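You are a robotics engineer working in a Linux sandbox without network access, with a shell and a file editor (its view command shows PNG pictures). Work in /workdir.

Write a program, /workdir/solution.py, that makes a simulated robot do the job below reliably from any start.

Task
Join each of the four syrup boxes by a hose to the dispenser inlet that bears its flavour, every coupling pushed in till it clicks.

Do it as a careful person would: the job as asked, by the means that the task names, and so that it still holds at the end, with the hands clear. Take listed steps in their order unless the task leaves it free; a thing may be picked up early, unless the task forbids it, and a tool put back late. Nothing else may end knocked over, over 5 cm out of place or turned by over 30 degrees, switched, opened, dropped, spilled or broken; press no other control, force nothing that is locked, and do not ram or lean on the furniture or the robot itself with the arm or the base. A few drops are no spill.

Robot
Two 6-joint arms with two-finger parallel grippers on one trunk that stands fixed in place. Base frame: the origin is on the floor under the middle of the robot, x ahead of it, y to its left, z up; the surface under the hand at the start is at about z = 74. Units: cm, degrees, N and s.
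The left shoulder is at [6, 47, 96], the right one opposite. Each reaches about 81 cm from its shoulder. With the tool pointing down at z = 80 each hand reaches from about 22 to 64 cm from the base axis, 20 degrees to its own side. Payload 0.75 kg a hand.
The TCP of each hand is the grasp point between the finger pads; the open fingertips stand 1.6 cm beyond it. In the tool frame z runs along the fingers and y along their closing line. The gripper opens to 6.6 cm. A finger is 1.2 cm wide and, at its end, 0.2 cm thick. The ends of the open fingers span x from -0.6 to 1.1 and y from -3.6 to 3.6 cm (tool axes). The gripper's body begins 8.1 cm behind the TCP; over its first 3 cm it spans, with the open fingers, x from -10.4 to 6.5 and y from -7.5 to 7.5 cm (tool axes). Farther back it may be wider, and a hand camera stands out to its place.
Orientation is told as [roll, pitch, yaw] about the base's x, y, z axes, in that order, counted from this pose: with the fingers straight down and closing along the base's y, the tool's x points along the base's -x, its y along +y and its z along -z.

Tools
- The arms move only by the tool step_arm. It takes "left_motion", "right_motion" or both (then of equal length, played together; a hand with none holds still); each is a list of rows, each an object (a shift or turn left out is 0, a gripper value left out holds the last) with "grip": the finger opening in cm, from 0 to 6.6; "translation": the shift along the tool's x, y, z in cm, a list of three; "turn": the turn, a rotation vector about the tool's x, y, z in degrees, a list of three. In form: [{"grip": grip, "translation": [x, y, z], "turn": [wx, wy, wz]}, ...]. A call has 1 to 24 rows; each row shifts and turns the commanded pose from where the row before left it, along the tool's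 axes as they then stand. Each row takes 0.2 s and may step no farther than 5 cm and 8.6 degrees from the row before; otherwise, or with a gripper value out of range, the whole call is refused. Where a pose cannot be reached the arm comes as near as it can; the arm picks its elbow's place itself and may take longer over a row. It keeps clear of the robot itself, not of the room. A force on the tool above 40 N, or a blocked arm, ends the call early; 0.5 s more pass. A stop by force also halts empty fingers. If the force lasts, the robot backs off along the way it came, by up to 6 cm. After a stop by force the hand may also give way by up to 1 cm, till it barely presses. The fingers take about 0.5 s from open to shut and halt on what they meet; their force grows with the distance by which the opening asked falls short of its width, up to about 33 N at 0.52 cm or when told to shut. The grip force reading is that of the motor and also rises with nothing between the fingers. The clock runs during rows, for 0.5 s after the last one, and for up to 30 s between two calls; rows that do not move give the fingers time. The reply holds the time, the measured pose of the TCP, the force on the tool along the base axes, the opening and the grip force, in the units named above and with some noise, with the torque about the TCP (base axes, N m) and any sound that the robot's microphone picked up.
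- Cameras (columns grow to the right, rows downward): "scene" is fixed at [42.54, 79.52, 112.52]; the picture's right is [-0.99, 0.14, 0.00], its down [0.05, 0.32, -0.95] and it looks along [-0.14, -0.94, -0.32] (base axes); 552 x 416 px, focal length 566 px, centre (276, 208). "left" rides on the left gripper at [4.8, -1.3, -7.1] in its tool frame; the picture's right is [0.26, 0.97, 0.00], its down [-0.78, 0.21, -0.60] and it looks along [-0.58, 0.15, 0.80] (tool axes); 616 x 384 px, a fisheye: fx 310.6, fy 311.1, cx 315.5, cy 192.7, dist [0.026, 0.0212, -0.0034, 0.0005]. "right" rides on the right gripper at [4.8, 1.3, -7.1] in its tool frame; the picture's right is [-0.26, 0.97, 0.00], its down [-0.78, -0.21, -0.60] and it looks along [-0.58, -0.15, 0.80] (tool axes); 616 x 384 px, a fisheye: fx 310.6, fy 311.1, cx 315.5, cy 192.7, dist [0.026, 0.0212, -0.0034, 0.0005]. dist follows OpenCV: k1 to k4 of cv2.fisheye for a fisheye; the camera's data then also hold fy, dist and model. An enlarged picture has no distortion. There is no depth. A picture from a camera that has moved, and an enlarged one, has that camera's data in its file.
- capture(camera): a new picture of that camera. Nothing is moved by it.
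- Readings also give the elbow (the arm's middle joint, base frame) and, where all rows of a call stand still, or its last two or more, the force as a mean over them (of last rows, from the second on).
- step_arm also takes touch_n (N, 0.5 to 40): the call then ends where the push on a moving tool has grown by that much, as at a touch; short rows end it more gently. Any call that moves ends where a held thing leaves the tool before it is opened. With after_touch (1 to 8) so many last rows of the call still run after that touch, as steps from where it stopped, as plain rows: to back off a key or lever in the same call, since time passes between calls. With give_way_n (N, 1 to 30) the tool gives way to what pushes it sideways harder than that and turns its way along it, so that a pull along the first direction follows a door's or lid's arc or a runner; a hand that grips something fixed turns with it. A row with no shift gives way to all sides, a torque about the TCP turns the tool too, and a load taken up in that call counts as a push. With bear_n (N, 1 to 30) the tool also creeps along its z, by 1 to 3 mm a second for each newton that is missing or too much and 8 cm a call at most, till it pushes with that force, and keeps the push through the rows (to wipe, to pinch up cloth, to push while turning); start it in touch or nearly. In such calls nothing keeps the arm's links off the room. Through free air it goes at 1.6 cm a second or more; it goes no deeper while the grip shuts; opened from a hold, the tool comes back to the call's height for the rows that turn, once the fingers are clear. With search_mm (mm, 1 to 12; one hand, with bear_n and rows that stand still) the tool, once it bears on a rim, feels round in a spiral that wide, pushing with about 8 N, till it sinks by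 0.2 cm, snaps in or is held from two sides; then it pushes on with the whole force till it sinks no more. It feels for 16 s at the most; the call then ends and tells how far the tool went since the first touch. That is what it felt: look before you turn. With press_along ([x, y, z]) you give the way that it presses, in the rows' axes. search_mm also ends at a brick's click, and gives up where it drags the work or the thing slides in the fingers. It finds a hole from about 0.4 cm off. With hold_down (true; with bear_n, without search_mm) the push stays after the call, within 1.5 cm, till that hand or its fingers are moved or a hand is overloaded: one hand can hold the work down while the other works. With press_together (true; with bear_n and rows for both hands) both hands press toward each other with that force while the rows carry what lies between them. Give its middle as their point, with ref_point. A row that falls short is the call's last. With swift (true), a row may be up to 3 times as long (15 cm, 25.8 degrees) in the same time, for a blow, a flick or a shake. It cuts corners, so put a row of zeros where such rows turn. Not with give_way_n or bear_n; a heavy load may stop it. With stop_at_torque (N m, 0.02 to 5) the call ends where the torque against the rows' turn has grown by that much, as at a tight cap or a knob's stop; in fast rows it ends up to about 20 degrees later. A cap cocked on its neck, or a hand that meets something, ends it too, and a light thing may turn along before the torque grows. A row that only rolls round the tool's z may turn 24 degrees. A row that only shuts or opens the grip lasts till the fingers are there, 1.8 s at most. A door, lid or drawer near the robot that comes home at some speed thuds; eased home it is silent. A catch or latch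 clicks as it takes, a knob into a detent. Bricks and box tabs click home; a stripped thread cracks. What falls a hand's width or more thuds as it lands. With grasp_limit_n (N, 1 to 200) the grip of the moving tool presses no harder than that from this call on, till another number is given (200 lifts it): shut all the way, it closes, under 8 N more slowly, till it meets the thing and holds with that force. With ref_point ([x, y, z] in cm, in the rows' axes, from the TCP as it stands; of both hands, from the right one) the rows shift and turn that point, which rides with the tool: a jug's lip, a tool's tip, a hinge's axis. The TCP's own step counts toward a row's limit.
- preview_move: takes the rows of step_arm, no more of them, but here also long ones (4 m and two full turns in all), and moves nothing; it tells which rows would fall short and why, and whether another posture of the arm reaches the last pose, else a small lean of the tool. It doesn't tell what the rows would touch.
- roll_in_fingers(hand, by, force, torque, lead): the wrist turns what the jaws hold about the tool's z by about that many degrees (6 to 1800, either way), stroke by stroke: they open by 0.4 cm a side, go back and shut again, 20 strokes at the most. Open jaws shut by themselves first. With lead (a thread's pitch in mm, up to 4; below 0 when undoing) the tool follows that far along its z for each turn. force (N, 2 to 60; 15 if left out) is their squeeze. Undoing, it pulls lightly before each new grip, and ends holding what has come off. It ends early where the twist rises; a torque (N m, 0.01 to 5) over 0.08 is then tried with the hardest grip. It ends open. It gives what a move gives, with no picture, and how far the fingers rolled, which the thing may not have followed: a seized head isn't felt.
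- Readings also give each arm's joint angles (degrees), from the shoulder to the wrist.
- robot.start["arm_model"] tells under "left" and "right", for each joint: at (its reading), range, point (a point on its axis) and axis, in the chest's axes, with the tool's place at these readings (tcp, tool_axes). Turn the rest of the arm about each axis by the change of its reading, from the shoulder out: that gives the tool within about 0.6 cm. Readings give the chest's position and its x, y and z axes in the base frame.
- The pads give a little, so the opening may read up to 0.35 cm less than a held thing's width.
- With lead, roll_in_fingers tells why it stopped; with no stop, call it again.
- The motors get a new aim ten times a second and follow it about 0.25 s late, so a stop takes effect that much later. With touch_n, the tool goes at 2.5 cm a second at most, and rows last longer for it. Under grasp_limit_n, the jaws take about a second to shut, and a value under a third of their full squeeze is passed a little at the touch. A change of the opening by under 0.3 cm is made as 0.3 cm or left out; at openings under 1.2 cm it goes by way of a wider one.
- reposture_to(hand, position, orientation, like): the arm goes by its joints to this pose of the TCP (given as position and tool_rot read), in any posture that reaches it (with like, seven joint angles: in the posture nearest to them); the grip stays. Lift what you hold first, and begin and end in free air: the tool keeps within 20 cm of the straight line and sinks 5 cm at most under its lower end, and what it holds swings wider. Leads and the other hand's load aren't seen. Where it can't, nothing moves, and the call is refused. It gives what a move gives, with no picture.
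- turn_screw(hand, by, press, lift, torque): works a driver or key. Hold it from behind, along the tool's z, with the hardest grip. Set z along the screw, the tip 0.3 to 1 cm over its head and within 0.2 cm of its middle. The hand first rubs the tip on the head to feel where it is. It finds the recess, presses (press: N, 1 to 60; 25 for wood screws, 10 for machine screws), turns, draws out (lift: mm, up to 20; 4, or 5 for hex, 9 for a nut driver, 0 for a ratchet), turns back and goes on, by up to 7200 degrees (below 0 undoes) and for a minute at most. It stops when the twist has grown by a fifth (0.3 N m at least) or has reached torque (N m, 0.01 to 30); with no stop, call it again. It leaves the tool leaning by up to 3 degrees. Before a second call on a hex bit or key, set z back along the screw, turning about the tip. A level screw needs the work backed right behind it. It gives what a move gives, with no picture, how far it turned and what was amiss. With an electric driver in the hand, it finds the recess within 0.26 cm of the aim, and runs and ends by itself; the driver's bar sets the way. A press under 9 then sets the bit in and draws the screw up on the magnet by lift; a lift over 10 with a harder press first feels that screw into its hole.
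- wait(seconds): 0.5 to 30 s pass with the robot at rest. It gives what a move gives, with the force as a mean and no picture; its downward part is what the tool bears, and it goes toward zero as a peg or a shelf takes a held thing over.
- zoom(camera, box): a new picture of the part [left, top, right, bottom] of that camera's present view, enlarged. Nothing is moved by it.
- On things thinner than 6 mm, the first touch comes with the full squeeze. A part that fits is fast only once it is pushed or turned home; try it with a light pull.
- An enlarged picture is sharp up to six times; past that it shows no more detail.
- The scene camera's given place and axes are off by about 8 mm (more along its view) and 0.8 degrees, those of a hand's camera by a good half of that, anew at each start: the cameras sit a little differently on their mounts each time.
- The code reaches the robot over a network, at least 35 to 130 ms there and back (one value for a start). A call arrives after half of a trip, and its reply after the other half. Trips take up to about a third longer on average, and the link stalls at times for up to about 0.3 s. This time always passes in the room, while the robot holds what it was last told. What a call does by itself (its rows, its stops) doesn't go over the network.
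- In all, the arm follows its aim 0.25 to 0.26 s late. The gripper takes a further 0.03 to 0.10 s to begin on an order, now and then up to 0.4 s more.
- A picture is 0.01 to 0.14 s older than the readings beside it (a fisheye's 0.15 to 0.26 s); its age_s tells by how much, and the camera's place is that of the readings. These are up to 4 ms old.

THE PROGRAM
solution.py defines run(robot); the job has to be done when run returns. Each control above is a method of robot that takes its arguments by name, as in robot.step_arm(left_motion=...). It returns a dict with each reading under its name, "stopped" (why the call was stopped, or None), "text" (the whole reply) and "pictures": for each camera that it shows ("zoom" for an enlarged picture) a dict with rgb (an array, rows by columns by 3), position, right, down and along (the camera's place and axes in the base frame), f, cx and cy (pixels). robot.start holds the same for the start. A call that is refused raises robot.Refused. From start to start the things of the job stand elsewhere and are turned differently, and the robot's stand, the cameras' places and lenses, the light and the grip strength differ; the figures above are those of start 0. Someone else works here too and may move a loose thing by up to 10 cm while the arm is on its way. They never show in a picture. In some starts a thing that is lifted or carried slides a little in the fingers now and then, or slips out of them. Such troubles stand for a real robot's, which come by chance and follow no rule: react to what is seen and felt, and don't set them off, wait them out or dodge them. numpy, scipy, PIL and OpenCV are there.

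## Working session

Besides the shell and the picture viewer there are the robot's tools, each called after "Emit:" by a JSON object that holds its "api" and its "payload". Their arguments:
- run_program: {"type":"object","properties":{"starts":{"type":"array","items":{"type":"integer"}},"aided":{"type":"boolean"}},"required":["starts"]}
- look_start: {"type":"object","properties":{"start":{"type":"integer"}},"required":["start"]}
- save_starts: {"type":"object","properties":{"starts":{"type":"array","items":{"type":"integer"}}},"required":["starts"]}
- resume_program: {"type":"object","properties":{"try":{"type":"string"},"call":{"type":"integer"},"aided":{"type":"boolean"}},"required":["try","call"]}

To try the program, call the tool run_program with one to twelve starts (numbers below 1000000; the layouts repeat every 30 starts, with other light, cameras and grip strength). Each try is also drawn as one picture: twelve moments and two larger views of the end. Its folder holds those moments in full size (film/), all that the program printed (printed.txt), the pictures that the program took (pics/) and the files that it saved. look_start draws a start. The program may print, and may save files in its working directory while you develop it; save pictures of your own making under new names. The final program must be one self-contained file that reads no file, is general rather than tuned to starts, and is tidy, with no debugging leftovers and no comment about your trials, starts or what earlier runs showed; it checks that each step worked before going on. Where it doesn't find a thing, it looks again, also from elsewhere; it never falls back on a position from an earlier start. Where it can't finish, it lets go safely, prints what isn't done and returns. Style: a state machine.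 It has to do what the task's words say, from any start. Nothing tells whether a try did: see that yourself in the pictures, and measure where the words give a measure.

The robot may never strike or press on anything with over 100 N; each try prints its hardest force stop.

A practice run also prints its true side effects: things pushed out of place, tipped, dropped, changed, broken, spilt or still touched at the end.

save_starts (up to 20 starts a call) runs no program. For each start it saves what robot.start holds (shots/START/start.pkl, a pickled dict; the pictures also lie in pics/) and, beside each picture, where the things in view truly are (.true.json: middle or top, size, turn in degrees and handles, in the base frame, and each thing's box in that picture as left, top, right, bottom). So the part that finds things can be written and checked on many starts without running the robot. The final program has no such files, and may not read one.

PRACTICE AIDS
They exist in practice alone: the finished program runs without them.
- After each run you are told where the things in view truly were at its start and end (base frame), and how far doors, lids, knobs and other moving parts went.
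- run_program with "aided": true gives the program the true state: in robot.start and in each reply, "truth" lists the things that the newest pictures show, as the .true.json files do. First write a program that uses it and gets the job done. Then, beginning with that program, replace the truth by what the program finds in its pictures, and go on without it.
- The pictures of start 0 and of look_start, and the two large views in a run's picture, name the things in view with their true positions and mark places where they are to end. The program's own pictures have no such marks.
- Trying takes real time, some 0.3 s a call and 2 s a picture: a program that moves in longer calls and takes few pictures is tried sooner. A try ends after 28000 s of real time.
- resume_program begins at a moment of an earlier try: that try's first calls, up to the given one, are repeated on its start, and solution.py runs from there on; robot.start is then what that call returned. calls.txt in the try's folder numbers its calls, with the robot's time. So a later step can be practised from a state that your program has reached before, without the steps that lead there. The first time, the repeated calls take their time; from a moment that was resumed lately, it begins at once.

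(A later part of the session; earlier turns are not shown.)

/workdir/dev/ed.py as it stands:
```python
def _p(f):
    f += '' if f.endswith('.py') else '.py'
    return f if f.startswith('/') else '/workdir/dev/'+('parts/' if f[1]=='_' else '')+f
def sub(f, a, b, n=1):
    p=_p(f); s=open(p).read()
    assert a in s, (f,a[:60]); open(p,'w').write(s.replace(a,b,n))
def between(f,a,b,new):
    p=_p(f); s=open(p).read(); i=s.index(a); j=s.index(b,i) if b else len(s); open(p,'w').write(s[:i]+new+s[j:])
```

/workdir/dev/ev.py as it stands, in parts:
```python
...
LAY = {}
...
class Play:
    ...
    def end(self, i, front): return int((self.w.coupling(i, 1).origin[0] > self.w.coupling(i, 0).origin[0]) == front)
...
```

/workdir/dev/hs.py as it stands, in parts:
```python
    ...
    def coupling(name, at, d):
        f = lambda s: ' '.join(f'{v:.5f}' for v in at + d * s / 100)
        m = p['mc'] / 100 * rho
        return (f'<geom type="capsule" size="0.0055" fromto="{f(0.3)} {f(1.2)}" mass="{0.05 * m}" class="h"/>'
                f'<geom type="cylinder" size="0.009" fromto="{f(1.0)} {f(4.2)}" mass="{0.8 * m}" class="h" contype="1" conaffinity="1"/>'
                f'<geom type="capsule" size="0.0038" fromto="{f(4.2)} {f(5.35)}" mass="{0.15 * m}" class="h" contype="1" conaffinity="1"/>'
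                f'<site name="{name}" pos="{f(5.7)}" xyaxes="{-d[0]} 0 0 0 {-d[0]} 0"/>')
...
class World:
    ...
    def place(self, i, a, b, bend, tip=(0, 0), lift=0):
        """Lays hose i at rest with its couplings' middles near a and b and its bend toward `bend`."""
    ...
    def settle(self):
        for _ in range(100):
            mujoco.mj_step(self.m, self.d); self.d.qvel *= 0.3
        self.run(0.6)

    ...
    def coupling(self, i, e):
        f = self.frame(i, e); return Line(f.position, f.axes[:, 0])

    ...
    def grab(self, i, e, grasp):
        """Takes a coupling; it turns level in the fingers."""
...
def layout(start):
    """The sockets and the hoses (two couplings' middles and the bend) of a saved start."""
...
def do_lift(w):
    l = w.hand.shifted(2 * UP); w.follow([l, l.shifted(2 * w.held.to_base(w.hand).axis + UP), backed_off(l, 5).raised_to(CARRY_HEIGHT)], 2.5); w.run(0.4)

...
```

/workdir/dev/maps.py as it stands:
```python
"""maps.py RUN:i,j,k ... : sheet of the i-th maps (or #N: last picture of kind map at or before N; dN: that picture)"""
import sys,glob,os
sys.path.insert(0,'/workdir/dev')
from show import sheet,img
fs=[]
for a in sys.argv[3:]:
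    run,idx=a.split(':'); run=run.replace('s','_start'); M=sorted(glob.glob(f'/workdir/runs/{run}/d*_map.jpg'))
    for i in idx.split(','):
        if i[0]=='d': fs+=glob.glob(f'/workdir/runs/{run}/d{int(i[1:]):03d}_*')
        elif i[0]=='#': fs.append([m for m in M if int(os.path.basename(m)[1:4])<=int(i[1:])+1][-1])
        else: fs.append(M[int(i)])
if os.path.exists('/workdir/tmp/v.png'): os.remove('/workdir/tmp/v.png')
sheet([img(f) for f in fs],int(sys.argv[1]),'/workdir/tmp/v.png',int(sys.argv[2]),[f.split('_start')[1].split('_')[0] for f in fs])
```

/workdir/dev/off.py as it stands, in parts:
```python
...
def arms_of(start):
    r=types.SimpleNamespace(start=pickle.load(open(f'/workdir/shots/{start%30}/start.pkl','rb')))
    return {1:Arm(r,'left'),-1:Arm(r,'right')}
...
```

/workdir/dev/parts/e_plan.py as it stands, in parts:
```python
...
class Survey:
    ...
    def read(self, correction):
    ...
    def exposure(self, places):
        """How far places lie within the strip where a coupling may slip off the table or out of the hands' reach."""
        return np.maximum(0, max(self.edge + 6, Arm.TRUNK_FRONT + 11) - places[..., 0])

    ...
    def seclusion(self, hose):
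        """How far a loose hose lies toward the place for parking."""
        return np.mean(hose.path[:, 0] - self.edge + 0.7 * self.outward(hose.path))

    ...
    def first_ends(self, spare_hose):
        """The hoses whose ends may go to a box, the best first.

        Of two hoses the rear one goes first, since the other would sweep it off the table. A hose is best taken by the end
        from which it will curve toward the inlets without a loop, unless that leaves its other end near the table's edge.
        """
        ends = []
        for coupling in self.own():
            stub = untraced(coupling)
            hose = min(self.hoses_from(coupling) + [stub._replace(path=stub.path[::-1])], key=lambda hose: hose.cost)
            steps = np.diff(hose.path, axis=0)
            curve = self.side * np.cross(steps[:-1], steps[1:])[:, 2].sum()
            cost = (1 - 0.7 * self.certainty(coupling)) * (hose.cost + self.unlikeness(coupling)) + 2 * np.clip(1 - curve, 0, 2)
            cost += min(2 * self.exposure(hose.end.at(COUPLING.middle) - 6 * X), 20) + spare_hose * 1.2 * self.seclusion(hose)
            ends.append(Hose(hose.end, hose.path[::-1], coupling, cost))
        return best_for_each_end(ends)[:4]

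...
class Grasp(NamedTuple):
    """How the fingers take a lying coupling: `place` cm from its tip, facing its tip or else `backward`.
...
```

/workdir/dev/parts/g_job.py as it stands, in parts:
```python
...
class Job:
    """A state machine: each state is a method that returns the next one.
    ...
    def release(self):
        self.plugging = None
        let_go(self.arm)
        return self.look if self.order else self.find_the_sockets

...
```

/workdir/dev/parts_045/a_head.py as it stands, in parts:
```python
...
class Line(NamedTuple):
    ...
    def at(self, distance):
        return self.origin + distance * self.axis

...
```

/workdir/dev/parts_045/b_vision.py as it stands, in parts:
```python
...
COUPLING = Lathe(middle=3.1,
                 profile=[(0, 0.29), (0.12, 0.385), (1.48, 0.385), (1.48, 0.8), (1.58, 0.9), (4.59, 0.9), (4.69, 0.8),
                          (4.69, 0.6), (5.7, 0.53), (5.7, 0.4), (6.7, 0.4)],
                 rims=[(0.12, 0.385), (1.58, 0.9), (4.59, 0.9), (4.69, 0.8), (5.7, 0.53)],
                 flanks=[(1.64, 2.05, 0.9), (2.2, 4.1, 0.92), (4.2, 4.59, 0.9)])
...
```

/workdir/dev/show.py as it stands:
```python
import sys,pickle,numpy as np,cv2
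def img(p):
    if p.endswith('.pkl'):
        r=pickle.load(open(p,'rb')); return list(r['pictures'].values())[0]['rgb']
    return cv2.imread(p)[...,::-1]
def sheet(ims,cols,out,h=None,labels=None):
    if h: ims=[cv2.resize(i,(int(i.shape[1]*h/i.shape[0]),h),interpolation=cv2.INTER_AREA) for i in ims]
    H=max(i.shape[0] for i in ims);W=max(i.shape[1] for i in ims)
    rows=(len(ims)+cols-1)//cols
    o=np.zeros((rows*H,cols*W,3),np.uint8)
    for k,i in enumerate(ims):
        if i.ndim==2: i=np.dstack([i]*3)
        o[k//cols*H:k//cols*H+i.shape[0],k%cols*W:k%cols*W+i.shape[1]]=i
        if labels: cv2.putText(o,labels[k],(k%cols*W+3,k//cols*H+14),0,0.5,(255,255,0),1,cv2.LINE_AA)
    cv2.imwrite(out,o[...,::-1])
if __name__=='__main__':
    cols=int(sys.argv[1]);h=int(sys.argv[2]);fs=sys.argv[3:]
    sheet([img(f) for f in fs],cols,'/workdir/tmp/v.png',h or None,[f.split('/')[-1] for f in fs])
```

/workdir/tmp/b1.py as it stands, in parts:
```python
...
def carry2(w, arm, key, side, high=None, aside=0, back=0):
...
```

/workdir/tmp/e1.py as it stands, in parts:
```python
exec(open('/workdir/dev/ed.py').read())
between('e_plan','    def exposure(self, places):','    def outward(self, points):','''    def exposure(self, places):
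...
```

View /workdir/tmp/v.png

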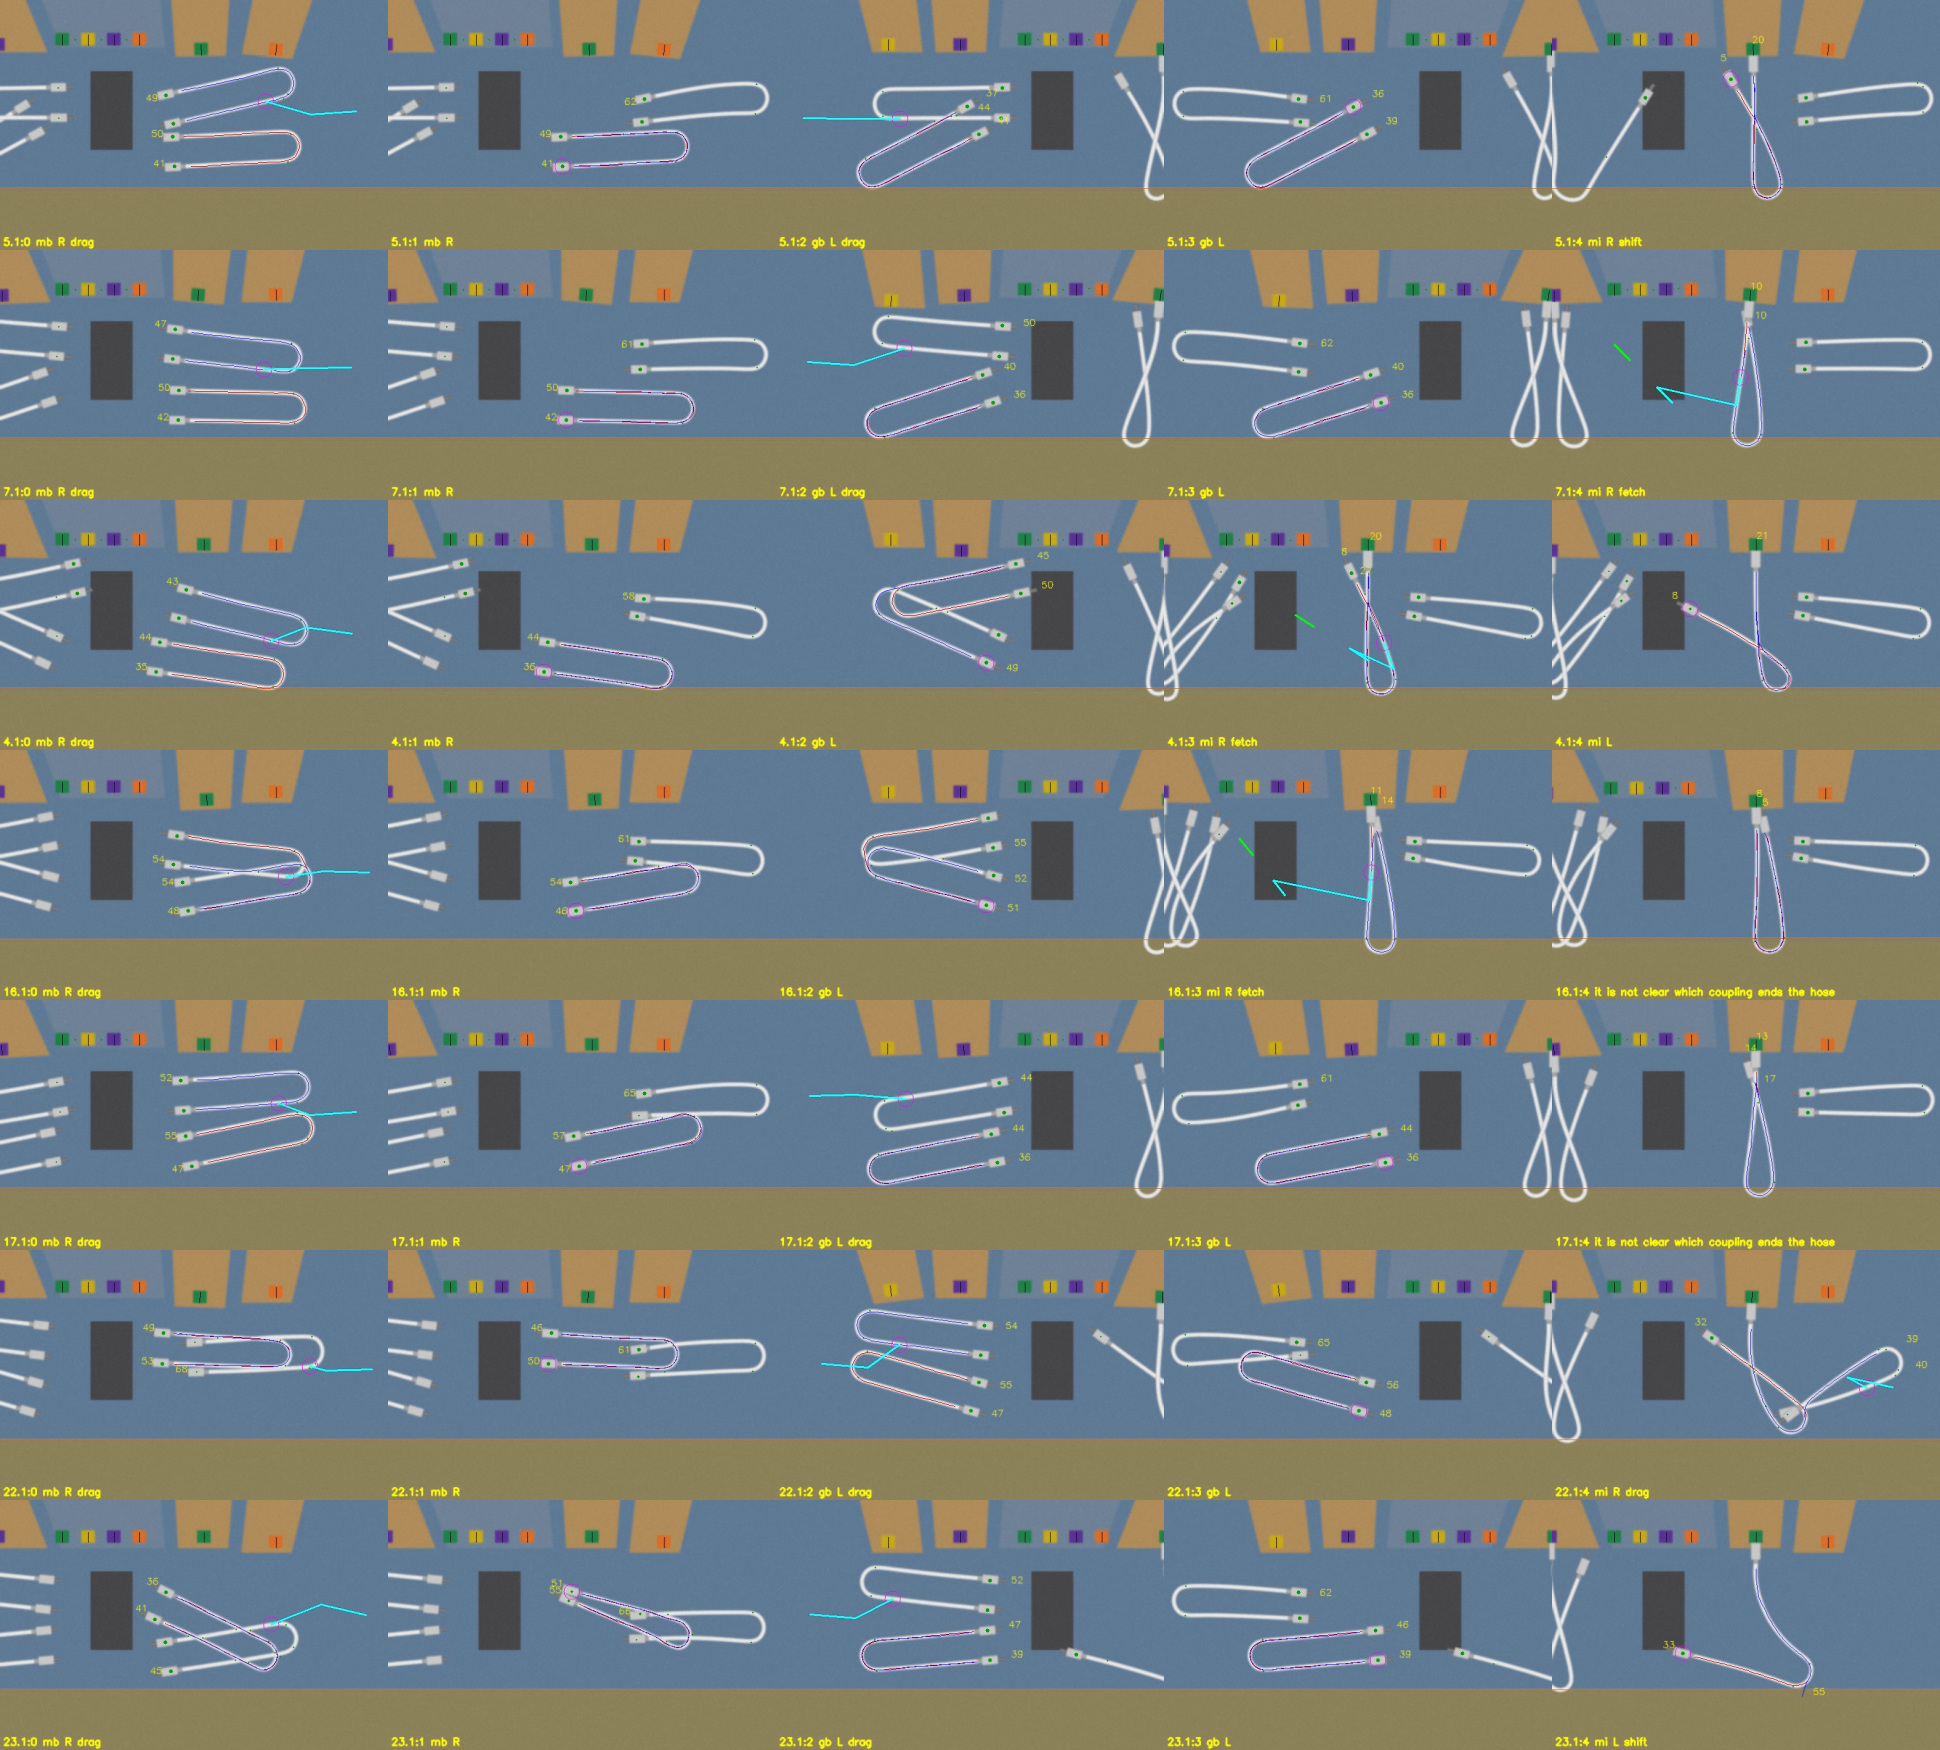

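```bash
cd /workdir; cat dev/dbg.py | tail -40; cat dev/build.sh
```

```text
def judge(j):
    H = _kept.get('truth')
    if not H or j.grasp.on_hose: return ''
    p = j.coupling.at(2.85); d, h, c = min(((np.linalg.norm((c - p)[:2]) + 3 * (c[2] > 77.5), i, k) for i, h in enumerate(H) for k, c in enumerate(h)))
    other = [o for k, o in enumerate(H[h]) if k != c]; low = [o for h in H for o in h if o[2] < 73]
    good = (other and np.linalg.norm(other[0] - j.survey.plugged[j.anchor].at(2.85)) < 5) if j.anchor else not (other and other[0][2] > 77.9)
    return f'true {d:.1f} ' + ('' if good and d < 4.5 else 'WRONG ') + ('LOW' if low else '')
def keep(what, *a):
    if what == 'survey':
        pictures, j, side = a; _count[0] += 1; _kept.pop('ends', None); _kept['truth'] = true_hoses(_truths)
        state = [{**{k: v for k, v in p.__dict__.items() if k not in ('log', 'rgb', 'clear')}, 'rgb': cv2.imencode('.png', p.rgb)[1], 'clear': np.packbits(p.clear)} for p in pictures]
        pickle.dump(dict(pictures=state, known={k: tuple(v) for k, v in j.sockets.items()}, plugged=set(j.plugged), side=side, truth=_kept['truth'], correction=j.corrections[side],
                         target=j.target, hint=j.hint and (tuple(j.hint.place), j.hint.weight)), open(f's{_count[0]:03d}.pkl', 'wb'))
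        note('  survey', f's{_count[0]:03d}')
    if what == 'ends': _kept['ends'] = a[1]
    if what == 'plan':
        j, arm = a; note('  judge', judge(j))
        im = draw_survey(j.survey, _kept.get('ends', ()), j.coupling, f'{_count[0] + 1} {j.target[0]} {j.target[1]} {arm.name} {j.after_pick.__name__}')
        if j.grasp.on_hose:
            px = topdown(j.survey.map, k=1.5)[1]; t = j.tug; g = t.stretch.at(3.1); cv2.polylines(im, [px([g] + [p.position for p in t.way])], False, (0, 255, 255), 2); t.hint and cv2.line(im, px(t.hint.place.at(1)), px(t.hint.place.at(5.7)), (0, 255, 0), 2)
        save_img('map', im)
    if what == 'above':
        area, c, off = a; im, px = topdown(area, k=3); cv2.line(im, px(c.shifted(off).origin), px(c.shifted(off).at(5.7)), (255, 0, 0), 1); save_img('above', im)
    if what == 'final':
        j = a[0]; print('rounds', j.rounds, 'setbacks', j.attempt, 'plugged', len(j.plugged)); pairs = set()
        for side in (1, -1):
            try:
                j.survey_side(side); save_img('map', draw_survey(j.survey, text='final'))
                for h in _kept['truth']:
                    keys = [min(j.sockets, key=lambda k: np.linalg.norm(j.sockets[k].at(-1.4) - c)) if abs(c[2] - 78.2) < 0.25 else ('loose', '') for c in h]
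                    if len(keys) == 2: pairs.add(' '.join(sorted(k[0][:2] + k[1][:1] for k in keys)))
            except Setback as e: note('final', e)
        note('PAIRS', sorted(pairs)); j.use(j.arms[1])

Job.MOST_ROUNDS = 32
_recover = Job.recover
def _rec(self, *a):
    if self.attempt >= 10: self.rounds = 99
    return _recover(self, *a)
Job.recover = _rec
#!/bin/bash
# build.sh [extra files...] -> solution.py
cd /workdir; cat dev/parts/*.py "$@" > solution.py
```

```bash
cd /workdir; cat > tmp/cap2.py <<'E'

_look = Job.look
def _lk(self):
    if len(self.plugged) >= 2: self.rounds = 99
    return _look(self)
_lk.__name__ = 'look'; Job.look = _lk
E
dev/build.sh dev/dbg.py tmp/cap2.py
```

```text
(no output)
```

Emit:
{"api": "run_program", "payload": {"starts": [5,7,15,17,11,2]}}

```text
start 5: the program ran to its end; ended at 325 s after 270 calls; force stops 0; side effects: none; picture: runs/046_start5/film.png
truly, at the start (base frame, cm): syrup hose middle [26.8, 31.1, 74.5]; hose coupling middle [31.0, 15.5, 74.9], turned -152.0 degrees; hose coupling middle [36.7, 18.5, 74.9], turned -153.0 degrees; syrup hose middle [41.7, 27.3, 74.5]; hose coupling middle [39.3, 11.0, 74.9], turned 16.0 degrees; hose coupling middle [45.5, 12.5, 74.9], turned -167.0 degrees; syrup hose middle [31.2, -29.6, 74.5]; hose coupling middle [27.1, -13.6, 74.9], turned -172.0 degrees; hose coupling middle [33.2, -14.1, 74.9], turned -175.0 degrees; syrup hose middle [44.2, -28.3, 74.5]; hose coupling middle [37.8, -13.7, 74.9], turned -169.0 degrees; hose coupling middle [43.3, -12.0, 74.9], turned -170.0 degrees; drip mat middle [39.8, -0.2, 74.2], turned -101.0 degrees; mint syrup box middle [61.0, -19.3, 79.7], turned -89.0 degrees; syrup dispenser middle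 [62.9, 0.0, 89.0], turned -90.0 degrees; peach syrup box middle [60.9, -35.1, 79.7], turned -96.0 degrees
truly, at the end (base frame, cm): syrup hose middle [32.8, 19.7, 75.2]; hose coupling middle [49.0, 18.6, 78.2], turned -92.0 degrees; hose coupling middle [41.4, 7.5, 74.9], turned -149.0 degrees; syrup hose middle [41.3, 46.7, 74.5]; hose coupling middle [40.6, 30.3, 74.9], turned 21.0 degrees; hose coupling middle [43.5, 32.0, 74.9], turned 7.0 degrees; syrup hose middle [31.5, -20.7, 75.3]; hose coupling middle [48.0, -19.6, 78.2], turned -90.0 degrees; hose coupling middle [37.4, -6.4, 74.9], turned -21.0 degrees; syrup hose middle [41.5, -46.1, 74.5]; hose coupling middle [42.8, -30.1, 74.9], turned 166.0 degrees; hose coupling middle [44.7, -31.0, 74.9], turned 176.0 degrees; peach syrup box middle [60.9, -35.1, 79.7], turned -96.0 degrees; lemon syrup box middle [61.7, 33.4, 79.7], turned -91.0 degrees
rounds 100 setbacks 0 plugged 2
Not done: no coupling has clicked into the lemon box.
Not done: no coupling has clicked into the lemon inlet.
Not done: no coupling has clicked into the grape inlet.
Not done: no coupling has clicked into the mint inlet.
Not done: no coupling has clicked into the peach box.
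Not done: no coupling has clicked into the peach inlet.

start 7: the program ran to its end; ended at 323 s after 264 calls; force stops 0; side effects: none; picture: runs/046_start7/film.png
truly, at the start (base frame, cm): syrup hose middle [27.2, 29.0, 74.5]; hose coupling middle [29.0, 13.0, 74.9], turned -162.0 degrees; hose coupling middle [35.1, 14.9, 74.9], turned -163.0 degrees; syrup hose middle [44.4, 26.8, 74.5]; hose coupling middle [40.0, 11.3, 74.9], turned 174.0 degrees; hose coupling middle [46.3, 10.7, 74.9], turned 172.0 degrees; syrup hose middle [30.3, -30.6, 74.5]; hose coupling middle [27.3, -14.7, 74.9], turned 178.0 degrees; hose coupling middle [33.7, -14.8, 74.9], turned 177.0 degrees; syrup hose middle [41.0, -30.1, 74.5]; hose coupling middle [39.5, -14.0, 74.9], turned 173.0 degrees; hose coupling middle [45.9, -14.7, 74.9], turned 172.0 degrees; drip mat middle [39.3, 0.7, 74.2], turned -87.0 degrees; grape syrup box middle [61.7, 19.6, 79.7], turned -88.0 degrees; lemon syrup box middle [60.7, 33.1, 79.7], turned -92.0 degrees; mint syrup box middle [61.8, -19.8, 79.7], turned -95.0 degrees
truly, at the end (base frame, cm): syrup hose middle [32.5, 19.5, 75.2]; hose coupling middle [48.7, 19.2, 78.2], turned -90.0 degrees; hose coupling middle [40.9, 6.8, 74.9], turned 29.0 degrees; syrup hose middle [43.9, 45.1, 74.5]; hose coupling middle [35.5, 30.0, 74.9], turned -19.0 degrees; hose coupling middle [49.9, 29.1, 74.9], turned -173.0 degrees; syrup hose middle [32.6, -18.2, 75.2]; hose coupling middle [48.8, -18.7, 78.2], turned -85.0 degrees; hose coupling middle [43.2, -7.6, 74.9], turned -40.0 degrees; syrup hose middle [41.2, -46.3, 74.5]; hose coupling middle [39.4, -30.9, 74.9], turned -2.0 degrees; hose coupling middle [43.2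, -30.2, 74.9], turned 1.0 degrees; lemon syrup box middle [60.7, 33.1, 79.7], turned -92.0 degrees; peach syrup box middle [62.5, -34.5, 79.7], turned -90.0 degrees
rounds 100 setbacks 0 plugged 2
Not done: no coupling has clicked into the lemon box.
Not done: no coupling has clicked into the lemon inlet.
Not done: no coupling has clicked into the grape inlet.
Not done: no coupling has clicked into the mint inlet.
Not done: no coupling has clicked into the peach box.
Not done: no coupling has clicked into the peach inlet.

start 15: the program ran to its end; ended at 494 s after 384 calls; force stops 0; side effects: none; picture: runs/046_start15/film.png
truly, at the start (base frame, cm): syrup hose middle [34.8, 23.8, 74.5]; hose coupling middle [31.9, 7.9, 74.9], turned 180.0 degrees; hose coupling middle [38.3, 8.0, 74.9], turned 178.0 degrees; syrup hose middle [45.0, 23.1, 74.5]; hose coupling middle [43.7, 7.0, 74.9], turned -174.0 degrees; hose coupling middle [50.1, 7.8, 74.9], turned -176.0 degrees; syrup hose middle [31.4, -32.5, 74.5]; hose coupling middle [32.8, -16.4, 74.9], turned -16.0 degrees; hose coupling middle [39.0, -18.2, 74.9], turned -16.0 degrees; syrup hose middle [41.5, -31.5, 74.5]; hose coupling middle [44.1, -15.6, 74.9], turned 158.0 degrees; hose coupling middle [50.1, -17.9, 74.9], turned 157.0 degrees; drip mat middle [42.4, -4.9, 74.2], turned -93.0 degrees; mint syrup box middle [67.0, -24.8, 79.7], turned -93.0 degrees; peach syrup box middle [67.9, -38.5, 79.7], turned -90.0 degrees; syrup dispenser middle [67.9, -5.0, 89.0], turned -90.0 degrees
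truly, at the end (base frame, cm): syrup hose middle [38.6, 15.7, 75.3]; hose coupling middle [54.9, 15.0, 78.2], turned 84.0 degrees; hose coupling middle [48.1, 4.2, 74.9], turned -144.0 degrees; syrup hose middle [45.8, 40.0, 74.5]; hose coupling middle [43.9, 24.2, 74.9], turned -175.0 degrees; hose coupling middle [49.1, 24.4, 74.9], turned -179.0 degrees; syrup hose middle [38.6, -25.6, 75.2]; hose coupling middle [54.7, -24.7, 78.1], turned -30.0 degrees; hose coupling middle [49.6, -16.0, 74.9], turned 142.0 degrees; syrup hose middle [43.1, -51.2, 74.5]; hose coupling middle [41.8, -35.1, 74.9], turned -7.0 degrees; hose coupling middle [51.1, -36.5, 74.9], turned -19.0 degrees
rounds 100 setbacks 1 plugged 2
Not done: no coupling has clicked into the lemon box.
Not done: no coupling has clicked into the lemon inlet.
Not done: no coupling has clicked into the grape inlet.
Not done: no coupling has clicked into the mint inlet.
Not done: no coupling has clicked into the peach box.
Not done: no coupling has clicked into the peach inlet.

start 17: the program ran to its end; ended at 357 s after 284 calls; force stops 0; side effects: none; picture: runs/046_start17/film.png
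truly, at the start (base frame, cm): syrup hose middle [28.1, 33.2, 74.5]; hose coupling middle [28.2, 17.1, 74.9], turned -170.0 degrees; hose coupling middle [34.5, 18.4, 74.9], turned -171.0 degrees; syrup hose middle [39.8, 32.0, 74.5]; hose coupling middle [38.7, 15.9, 74.9], turned -174.0 degrees; hose coupling middle [45.1, 16.8, 74.9], turned -176.0 degrees; syrup hose middle [35.2, -25.9, 74.5]; hose coupling middle [28.5, -11.2, 74.9], turned -167.0 degrees; hose coupling middle [34.8, -9.7, 74.9], turned -168.0 degrees; syrup hose middle [43.8, -25.0, 74.5]; hose coupling middle [39.1, -9.5, 74.9], turned 13.0 degrees; hose coupling middle [45.5, -9.0, 74.9], turned 12.0 degrees; grape syrup box middle [60.9, 24.9, 79.7], turned -87.0 degrees; drip mat middle [39.2, 5.0, 74.2], turned -101.0 degrees; lemon syrup box middle [61.2, 39.5, 79.7], turned -88.0 degrees; syrup dispenser middle [62.9, 5.0, 89.0], turned -90.0 degrees
truly, at the end (base frame, cm): syrup hose middle [31.6, 23.6, 75.2]; hose coupling middle [47.9, 24.1, 78.2], turned -92.0 degrees; hose coupling middle [42.3, 13.1, 74.9], turned -139.0 degrees; syrup hose middle [40.8, 50.5, 74.5]; hose coupling middle [38.9, 34.7, 74.9], turned 8.0 degrees; hose coupling middle [44.1, 34.8, 74.9], turned -1.0 degrees; syrup hose middle [33.6, -17.6, 75.2]; hose coupling middle [49.7, -15.8, 78.2], turned 90.0 degrees; hose coupling middle [40.1, -3.6, 74.9], turned -23.0 degrees; syrup hose middle [42.1, -41.3, 74.5]; hose coupling middle [41.8, -26.2, 74.9], turned -10.0 degrees; hose coupling middle [43.8, -24.9, 74.9], turned -178.0 degrees; lemon syrup box middle [61.2, 39.5, 79.7], turned -88.0 degrees; grape syrup box middle [60.9, 24.9, 79.7], turned -87.0 degrees; peach syrup box middle [62.9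, -28.5, 79.7], turned -90.0 degrees
rounds 100 setbacks 0 plugged 2
Not done: no coupling has clicked into the lemon box.
Not done: no coupling has clicked into the lemon inlet.
Not done: no coupling has clicked into the grape inlet.
Not done: no coupling has clicked into the mint inlet.
Not done: no coupling has clicked into the peach box.
Not done: no coupling has clicked into the peach inlet.

start 11: the program ran to its end; ended at 345 s after 269 calls; force stops 0; side effects: none; picture: runs/046_start11/film.png
truly, at the start (base frame, cm): syrup hose middle [31.9, 36.7, 74.5]; hose coupling middle [33.8, 20.7, 74.9], turned -162.0 degrees; hose coupling middle [39.9, 22.6, 74.9], turned -163.0 degrees; syrup hose middle [50.4, 32.3, 74.5]; hose coupling middle [45.3, 16.9, 74.9], turned 172.0 degrees; hose coupling middle [51.7, 16.2, 74.9], turned 170.0 degrees; syrup hose middle [35.5, -24.2, 74.5]; hose coupling middle [31.9, -8.5, 74.9], turned -179.0 degrees; hose coupling middle [38.3, -8.3, 74.9], turned 180.0 degrees; syrup hose middle [52.2, -21.4, 74.5]; hose coupling middle [46.1, -6.9, 74.9], turned -162.0 degrees; hose coupling middle [52.1, -4.9, 74.9], turned -163.0 degrees; drip mat middle [44.7, 5.5, 74.2], turned -88.0 degrees; mint syrup box middle [67.9, -15.0, 79.7], turned -90.0 degrees; peach syrup box middle [66.4, -29.7, 79.7], turned -94.0 degrees; syrup dispenser middle [67.9, 5.0, 89.0], turned -90.0 degrees
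truly, at the end (base frame, cm): syrup hose middle [37.7, 26.3, 75.2]; hose coupling middle [53.5, 24.7, 78.2], turned -89.0 degrees; hose coupling middle [50.0, 18.3, 74.9], turned -133.0 degrees; syrup hose middle [46.9, 50.6, 74.5]; hose coupling middle [38.0, 36.3, 74.9], turned -23.0 degrees; hose coupling middle [48.8, 34.3, 74.9], turned -6.0 degrees; syrup hose middle [38.7, -16.8, 75.2]; hose coupling middle [54.8, -15.0, 78.2], turned 83.0 degrees; hose coupling middle [44.1, -2.3, 74.9], turned 164.0 degrees; syrup hose middle [47.9, -41.6, 74.5]; hose coupling middle [43.5, -26.1, 74.9], turned -167.0 degrees; hose coupling middle [49.9, -25.8, 74.9], turned -168.0 degrees; lemon syrup box middle [66.5, 39.1, 79.7], turned -90.0 degrees
rounds 100 setbacks 0 plugged 2
Not done: no coupling has clicked into the lemon box.
Not done: no coupling has clicked into the lemon inlet.
Not done: no coupling has clicked into the grape inlet.
Not done: no coupling has clicked into the mint inlet.
Not done: no coupling has clicked into the peach box.
Not done: no coupling has clicked into the peach inlet.

start 2: the program ran to its end; ended at 289 s after 224 calls; force stops 0; side effects: sl hose1 b on the floor; picture: runs/046_start2/film.png
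truly, at the start (base frame, cm): syrup hose middle [22.4, 23.3, 73.7]; hose coupling middle [24.6, 8.3, 75.1], turned -5.0 degrees; hose coupling middle [27.5, 8.3, 74.9], turned 22.0 degrees; syrup hose middle [41.8, 23.3, 74.5]; hose coupling middle [40.3, 7.4, 74.9], turned 5.0 degrees; hose coupling middle [44.4, 7.7, 74.9], turned -177.0 degrees; syrup hose middle [27.9, -35.7, 74.5]; hose coupling middle [28.0, -19.9, 74.9], turned -14.0 degrees; hose coupling middle [32.0, -20.3, 74.9], turned 177.0 degrees; syrup hose middle [45.3, -29.3, 74.5]; hose coupling middle [39.0, -14.3, 74.9], turned -166.0 degrees; hose coupling middle [44.0, -13.5, 74.9], turned -163.0 degrees; drip mat middle [38.3, -4.4, 74.2], turned -94.0 degrees; mint syrup box middle [61.4, -23.5, 79.7], turned -90.0 degrees; peach syrup box middle [61.9, -42.1, 79.7], turned -103.0 degrees; grape syrup box middle [62.1, 15.2, 79.7], turned -90.0 degrees
truly, at the end (base frame, cm): syrup hose middle [19.4, 16.3, 2.8]; hose coupling middle [4.6, 20.3, 5.5], turned -115.0 degrees; syrup hose middle [30.2, 16.4, 75.2]; hose coupling middle [36.4, 1.5, 74.9], turned -129.0 degrees; hose coupling middle [49.1, 15.3, 78.1], turned 98.0 degrees; syrup hose middle [32.1, -24.0, 75.2]; hose coupling middle [48.4, -23.6, 78.2], turned -89.0 degrees; hose coupling middle [39.7, -10.5, 74.9], turned 154.0 degrees; syrup hose middle [42.6, -51.3, 74.5]; hose coupling middle [42.4, -35.5, 74.9], turned -11.0 degrees; hose coupling middle [45.3, -35.8, 74.9], turned -178.0 degrees; peach syrup box middle [61.9, -42.1, 79.7], turned -103.0 degrees; lemon syrup box middle [61.9, 29.3, 79.7], turned -91.0 degrees; mint syrup box middle [61.4, -23.5, 79.7], turned -90.0 degrees
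rounds 100 setbacks 0 plugged 2
Not done: no coupling has clicked into the lemon box.
Not done: no coupling has clicked into the lemon inlet.
Not done: no coupling has clicked into the grape inlet.
Not done: no coupling has clicked into the mint inlet.
Not done: no coupling has clicked into the peach box.
Not done: no coupling has clicked into the peach inlet.
```

```bash
cd /workdir; export OMP_NUM_THREADS=1 OPENBLAS_NUM_THREADS=1; python3 dev/sum.py 046; python3 dev/maps.py 4 330 046s5:-2,-1 046s7:-2,-1 046s15:-2,-1 046s17:-2,-1 046s11:-2,-1 046s2:0,1,-2,-1 046s7:2,3
```

```text
== 046_start11
 | mb m9 R TUG#3 | mb m2 R OK | gb m7 L TUG#30 | gb m9 L OK || PAIRS [] #60
== 046_start15
 | gb m4 L TUG#3 | gb m9 L OK | mb m5 R TUG#26 | mb m8 R !!pick stopped in row 5 (right hand): held thi #35 | mb m10 R p2.9 OK(77,14) || PAIRS [] #85
== 046_start17
 | mb m0 R TUG#3 | mb m1 R OK(15,14) | gb m7 L TUG#53 | gb m9 L OK || PAIRS [] #82
== 046_start2
 | gb m2 L OK | mb m0 R TUG#22 | mb m1 R OK || PAIRS [] #50
== 046_start5
 | mb m1 R TUG#3 | mb m7 R OK | gb m5 L TUG#31 | gb m4 L OK || PAIRS [] #57
== 046_start7
 | mb m3 R TUG#3 | mb m4 R OK | gb m7 L TUG#31 | gb m7 L OK || PAIRS [] #59
```

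View /workdir/tmp/v.png

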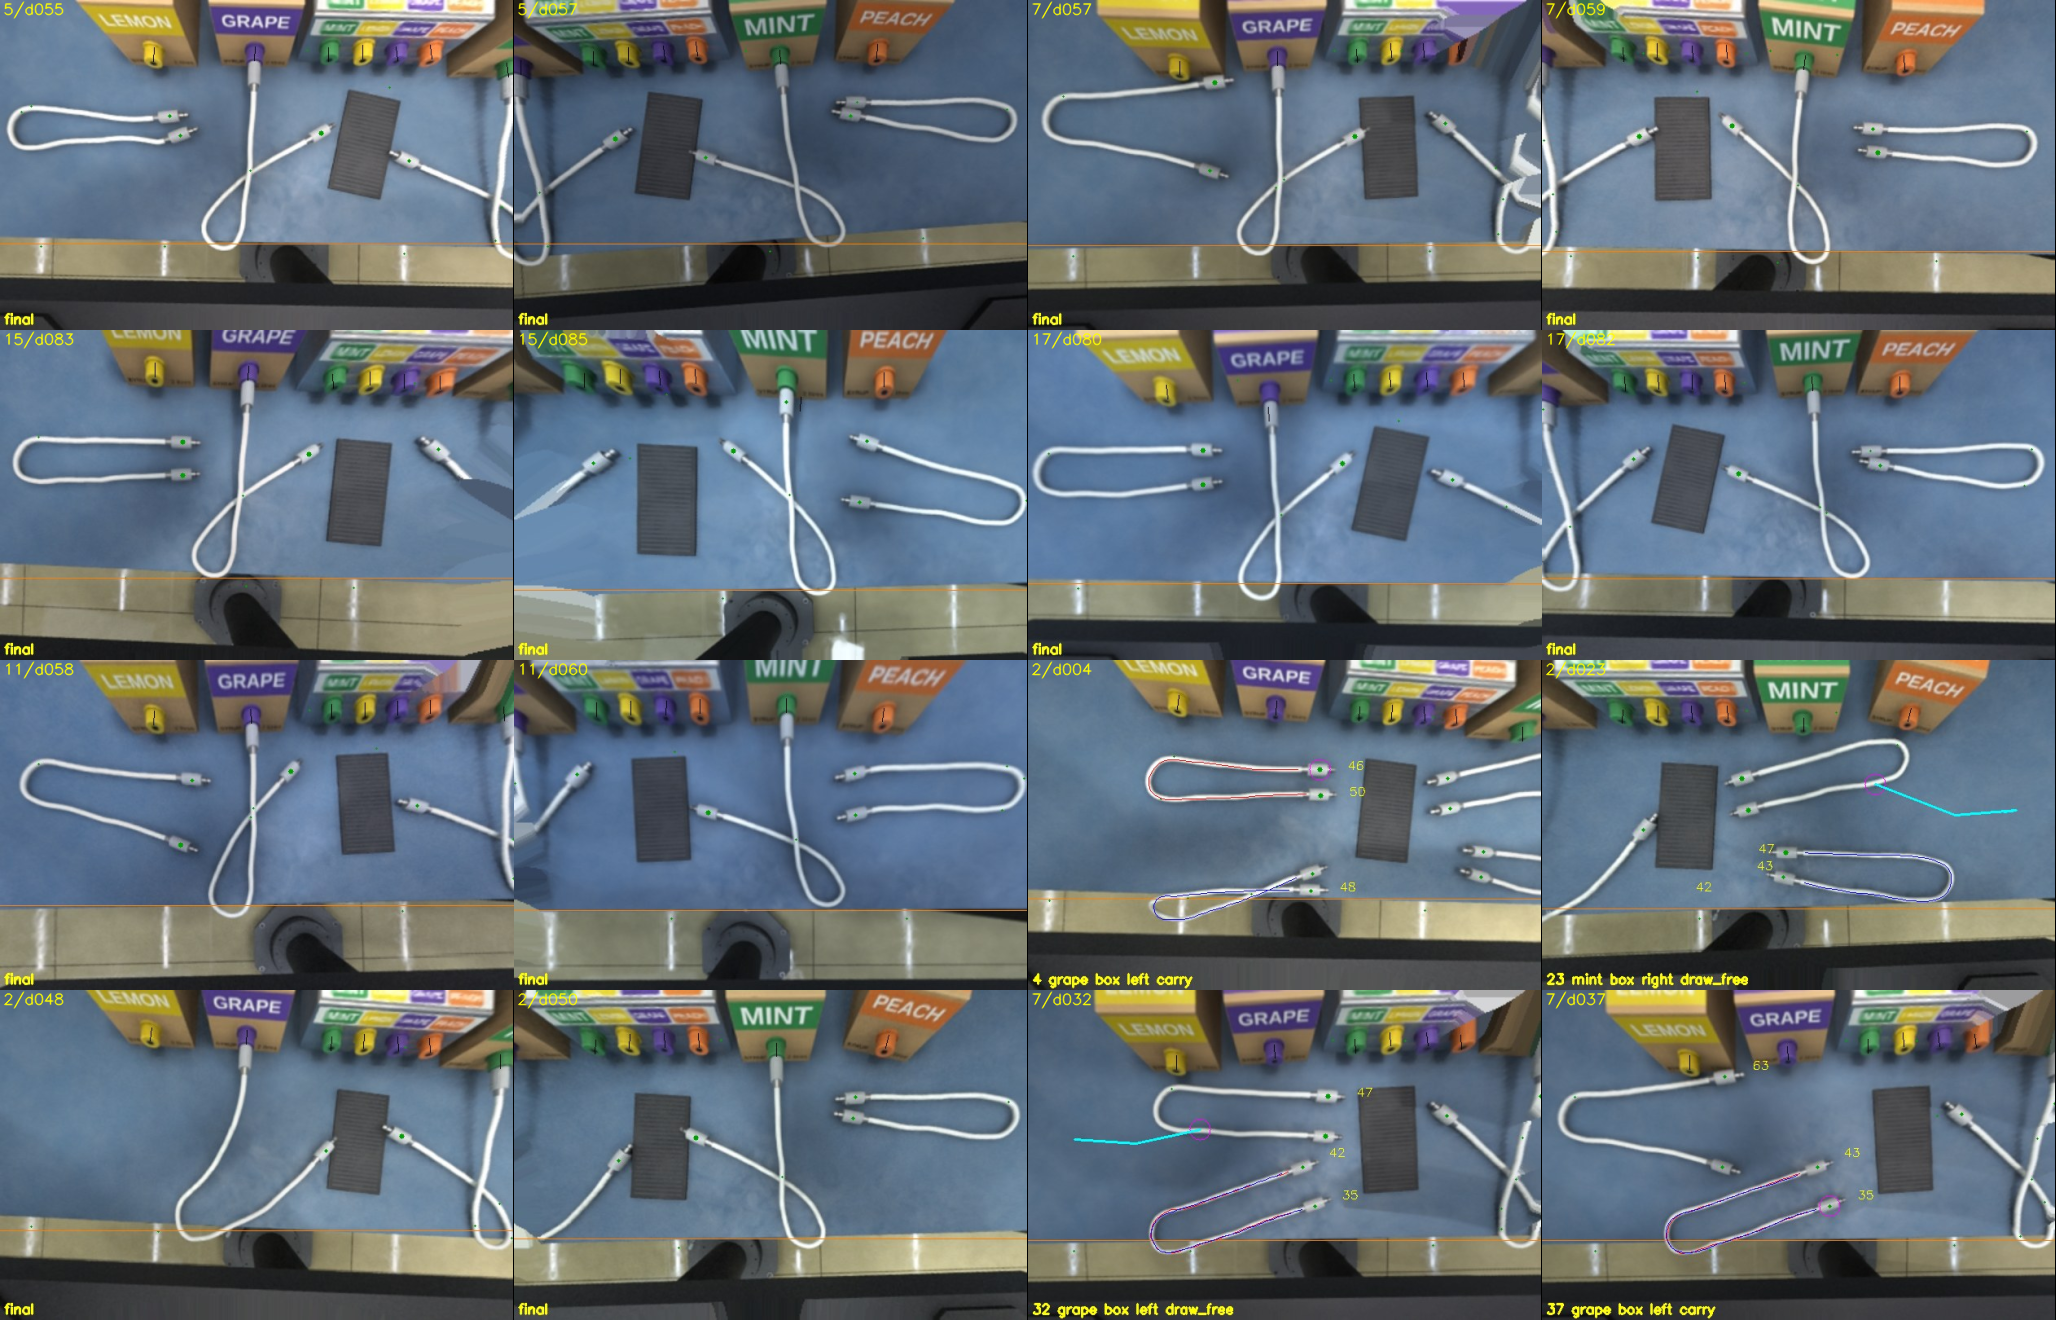

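```bash
cd /workdir; export OMP_NUM_THREADS=1 OPENBLAS_NUM_THREADS=1; cat > tmp/e2.py <<'E'
exec(open('/workdir/dev/ed.py').read())
sub('e_plan','''            cost += min(2 * self.exposure(hose.end.at(COUPLING.middle) - 6 * X), 20) + spare_hose * 1.2 * self.seclusion(hose)
''','''            near, far = coupling.at(COUPLING.middle), hose.end.at(COUPLING.middle)
            cost += min(2 * self.exposure(far - 6 * X), 20) * (far[0] < near[0]) + spare_hose * 1.2 * self.seclusion(hose)
''')
E
python3 tmp/e2.py; dev/build.sh dev/dbg.py
cat > tmp/b2.py <<'E'
exec(open('/workdir/tmp/b1.py').read().split("def one(job)")[0])
# start, side, front coupling taken?, plug y, F's end place
C=[(5,1,0,18.6,(41.4,7.5)),(5,-1,0,-19.6,(37.4,-6.4)),(7,1,0,19.2,(40.9,6.8)),(7,-1,0,-18.7,(43.2,-7.6)),(15,1,0,15,(48.1,4.2)),(17,1,0,24.1,(42.3,13.1)),(17,-1,0,-15.8,(40.1,-3.6)),(11,1,0,24.7,(50,18.3)),(11,-1,0,-15,(44.1,-2.3)),
   (0,1,1,15,(35.5,0.5)),(12,1,1,20,(36,4)),(9,1,1,20,(30.5,3)),(20,-1,1,-15,(22.5,2)),(0,-1,1,-25,(27.5,-7))]
def one(job):
    (st,side,front,py,F),par=job
    if st not in LAY: LAY[st] = layout(st), arms_of(st), {}
    (S, H), arms, _ = LAY[st]
    w = World(S, 1, par); a, b, bend = H[side][0]; w.place(0, a, b, bend, (0, 0), lift=0.2); w.settle()
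    e = int((w.coupling(0, 1).origin[0] > w.coupling(0, 0).origin[0]) == front); key = ('grape' if side > 0 else 'mint', 'box')
    w.grab(0, e, Grasp()); do_lift(w); carry2(w, arms[side], key, side); w.release()
    m = w.coupling(0, 1 - e).at(3.1); return m[0]-F[0], side*(m[1]-S[key].origin[1]-(F[1]-py)), m[2]<73
if __name__=='__main__':
  with Pool(2) as p:
    for Lg,mc,mu in itertools.product((11,13,15),(12,25,45),(0.7,1.0,1.4)):
        R=np.array(p.map(one,[(c,dict(Lg=Lg,mc=mc,mu=mu)) for c in C]))
        print(Lg,mc,mu,'loop',R[:9,:2].mean(0).round(1),np.abs(R[:9,:2]).mean(0).round(1),'V',R[9:,:2].mean(0).round(1),np.abs(R[9:,:2]).mean(0).round(1),'fell',R[:,2].sum(),flush=True)
E
time python3 tmp/b2.py
```

```text
11 12 0.7 loop [4.1 7.4] [4.1 7.4] V [-2.   6.2] [3.3 6.2] fell 0.0
11 12 1.0 loop [1.1 7.7] [2.1 7.7] V [-1.5  7.2] [3.7 7.2] fell 0.0
11 12 1.4 loop [-4.4  7.2] [4.4 7.2] V [-3.6  8. ] [5.1 8. ] fell 0.0
11 25 0.7 loop [-4.4  7.3] [4.7 7.3] V [0.6 7.9] [4.2 7.9] fell 0.0
11 25 1.0 loop [-5.4  7. ] [5.4 7. ] V [-0.   8.2] [3.9 8.2] fell 0.0
11 25 1.4 loop [-5.6  6.8] [5.6 6.8] V [-1.9  7.8] [4.7 7.8] fell 0.0
11 45 0.7 loop [-5.3  7.2] [5.3 7.2] V [0.8 8.1] [4.4 8.1] fell 0.0
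11 45 1.0 loop [-5.6  6.8] [5.6 6.8] V [-0.   8.3] [3.9 8.3] fell 0.0
11 45 1.4 loop [-5.7  6.7] [5.7 6.7] V [-1.6  7.9] [4.7 7.9] fell 0.0
13 12 0.7 loop [3.5 6.9] [3.5 6.9] V [-2.5  1.5] [4.1 1.5] fell 0.0
13 12 1.0 loop [-0.1  9.9] [2.  9.9] V [-4.8  6.4] [4.9 6.4] fell 0.0
13 12 1.4 loop [-4.1  7.7] [4.1 7.7] V [-0.9  7.6] [5.2 7.6] fell 0.0
13 25 0.7 loop [-0.  8.] [1.7 8. ] V [-2.3  5.8] [4.1 5.8] fell 0.0
13 25 1.0 loop [-4.5  7.2] [4.5 7.2] V [-0.5  8.3] [5.6 8.3] fell 0.0
13 25 1.4 loop [-5.3  7.2] [5.3 7.2] V [-0.5  8.3] [5.6 8.3] fell 0.0
13 45 0.7 loop [-4.8  7.6] [4.8 7.6] V [0.1 8.4] [5.4 8.4] fell 0.0
13 45 1.0 loop [-5.6  7.1] [5.6 7.1] V [-0.9  8.6] [6.1 8.6] fell 0.0
13 45 1.4 loop [-6.   6.8] [6.  6.8] V [-2.3  9.1] [6.2 9.1] fell 0.0
15 12 0.7 loop [3.7 7.4] [3.7 7.4] V [ 1.  -3.5] [4.1 3.5] fell 0.0
15 12 1.0 loop [3.4 7.5] [3.5 7.5] V [-2.3 -0.3] [4.2 1.1] fell 0.0
15 12 1.4 loop [-0.7  7.7] [1.9 7.7] V [-0.6  7.6] [4.  7.6] fell 0.0
15 25 0.7 loop [2.5 5.1] [2.6 5.1] V [-0.7 -0.8] [4.1 0.9] fell 0.0
15 25 1.0 loop [-2.2  5.9] [2.6 5.9] V [-0.   7.5] [3.9 7.5] fell 0.0
15 25 1.4 loop [-5.8  5.9] [5.8 5.9] V [-0.2  8.2] [4.6 8.2] fell 0.0
15 45 0.7 loop [-3.   5.3] [3.4 5.3] V [0.2 6.9] [3.8 6.9] fell 0.0
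15 45 1.0 loop [-6.8  5.7] [6.8 5.7] V [0.6 8.2] [4.2 8.2] fell 0.0
15 45 1.4 loop [-7.6  5.8] [7.6 5.8] V [0.1 8.3] [4.8 8.3] fell 0.0
real	3m8.195s
user	5m25.871s
sys	0m0.168s
```

```bash
cd /workdir; grep -n "far\[0\] < near" solution.py; tail -8 solution.py; ls runs | tail -7
```

```text
992:            cost += min(2 * self.exposure(far - 6 * X), 20) * (far[0] < near[0]) + spare_hose * 1.2 * self.seclusion(hose)
        note('PAIRS', sorted(pairs)); j.use(j.arms[1])

Job.MOST_ROUNDS = 32
_recover = Job.recover
def _rec(self, *a):
    if self.attempt >= 10: self.rounds = 99
    return _recover(self, *a)
Job.recover = _rec
045_start8
046_start11
046_start15
046_start17
046_start2
046_start5
046_start7
```

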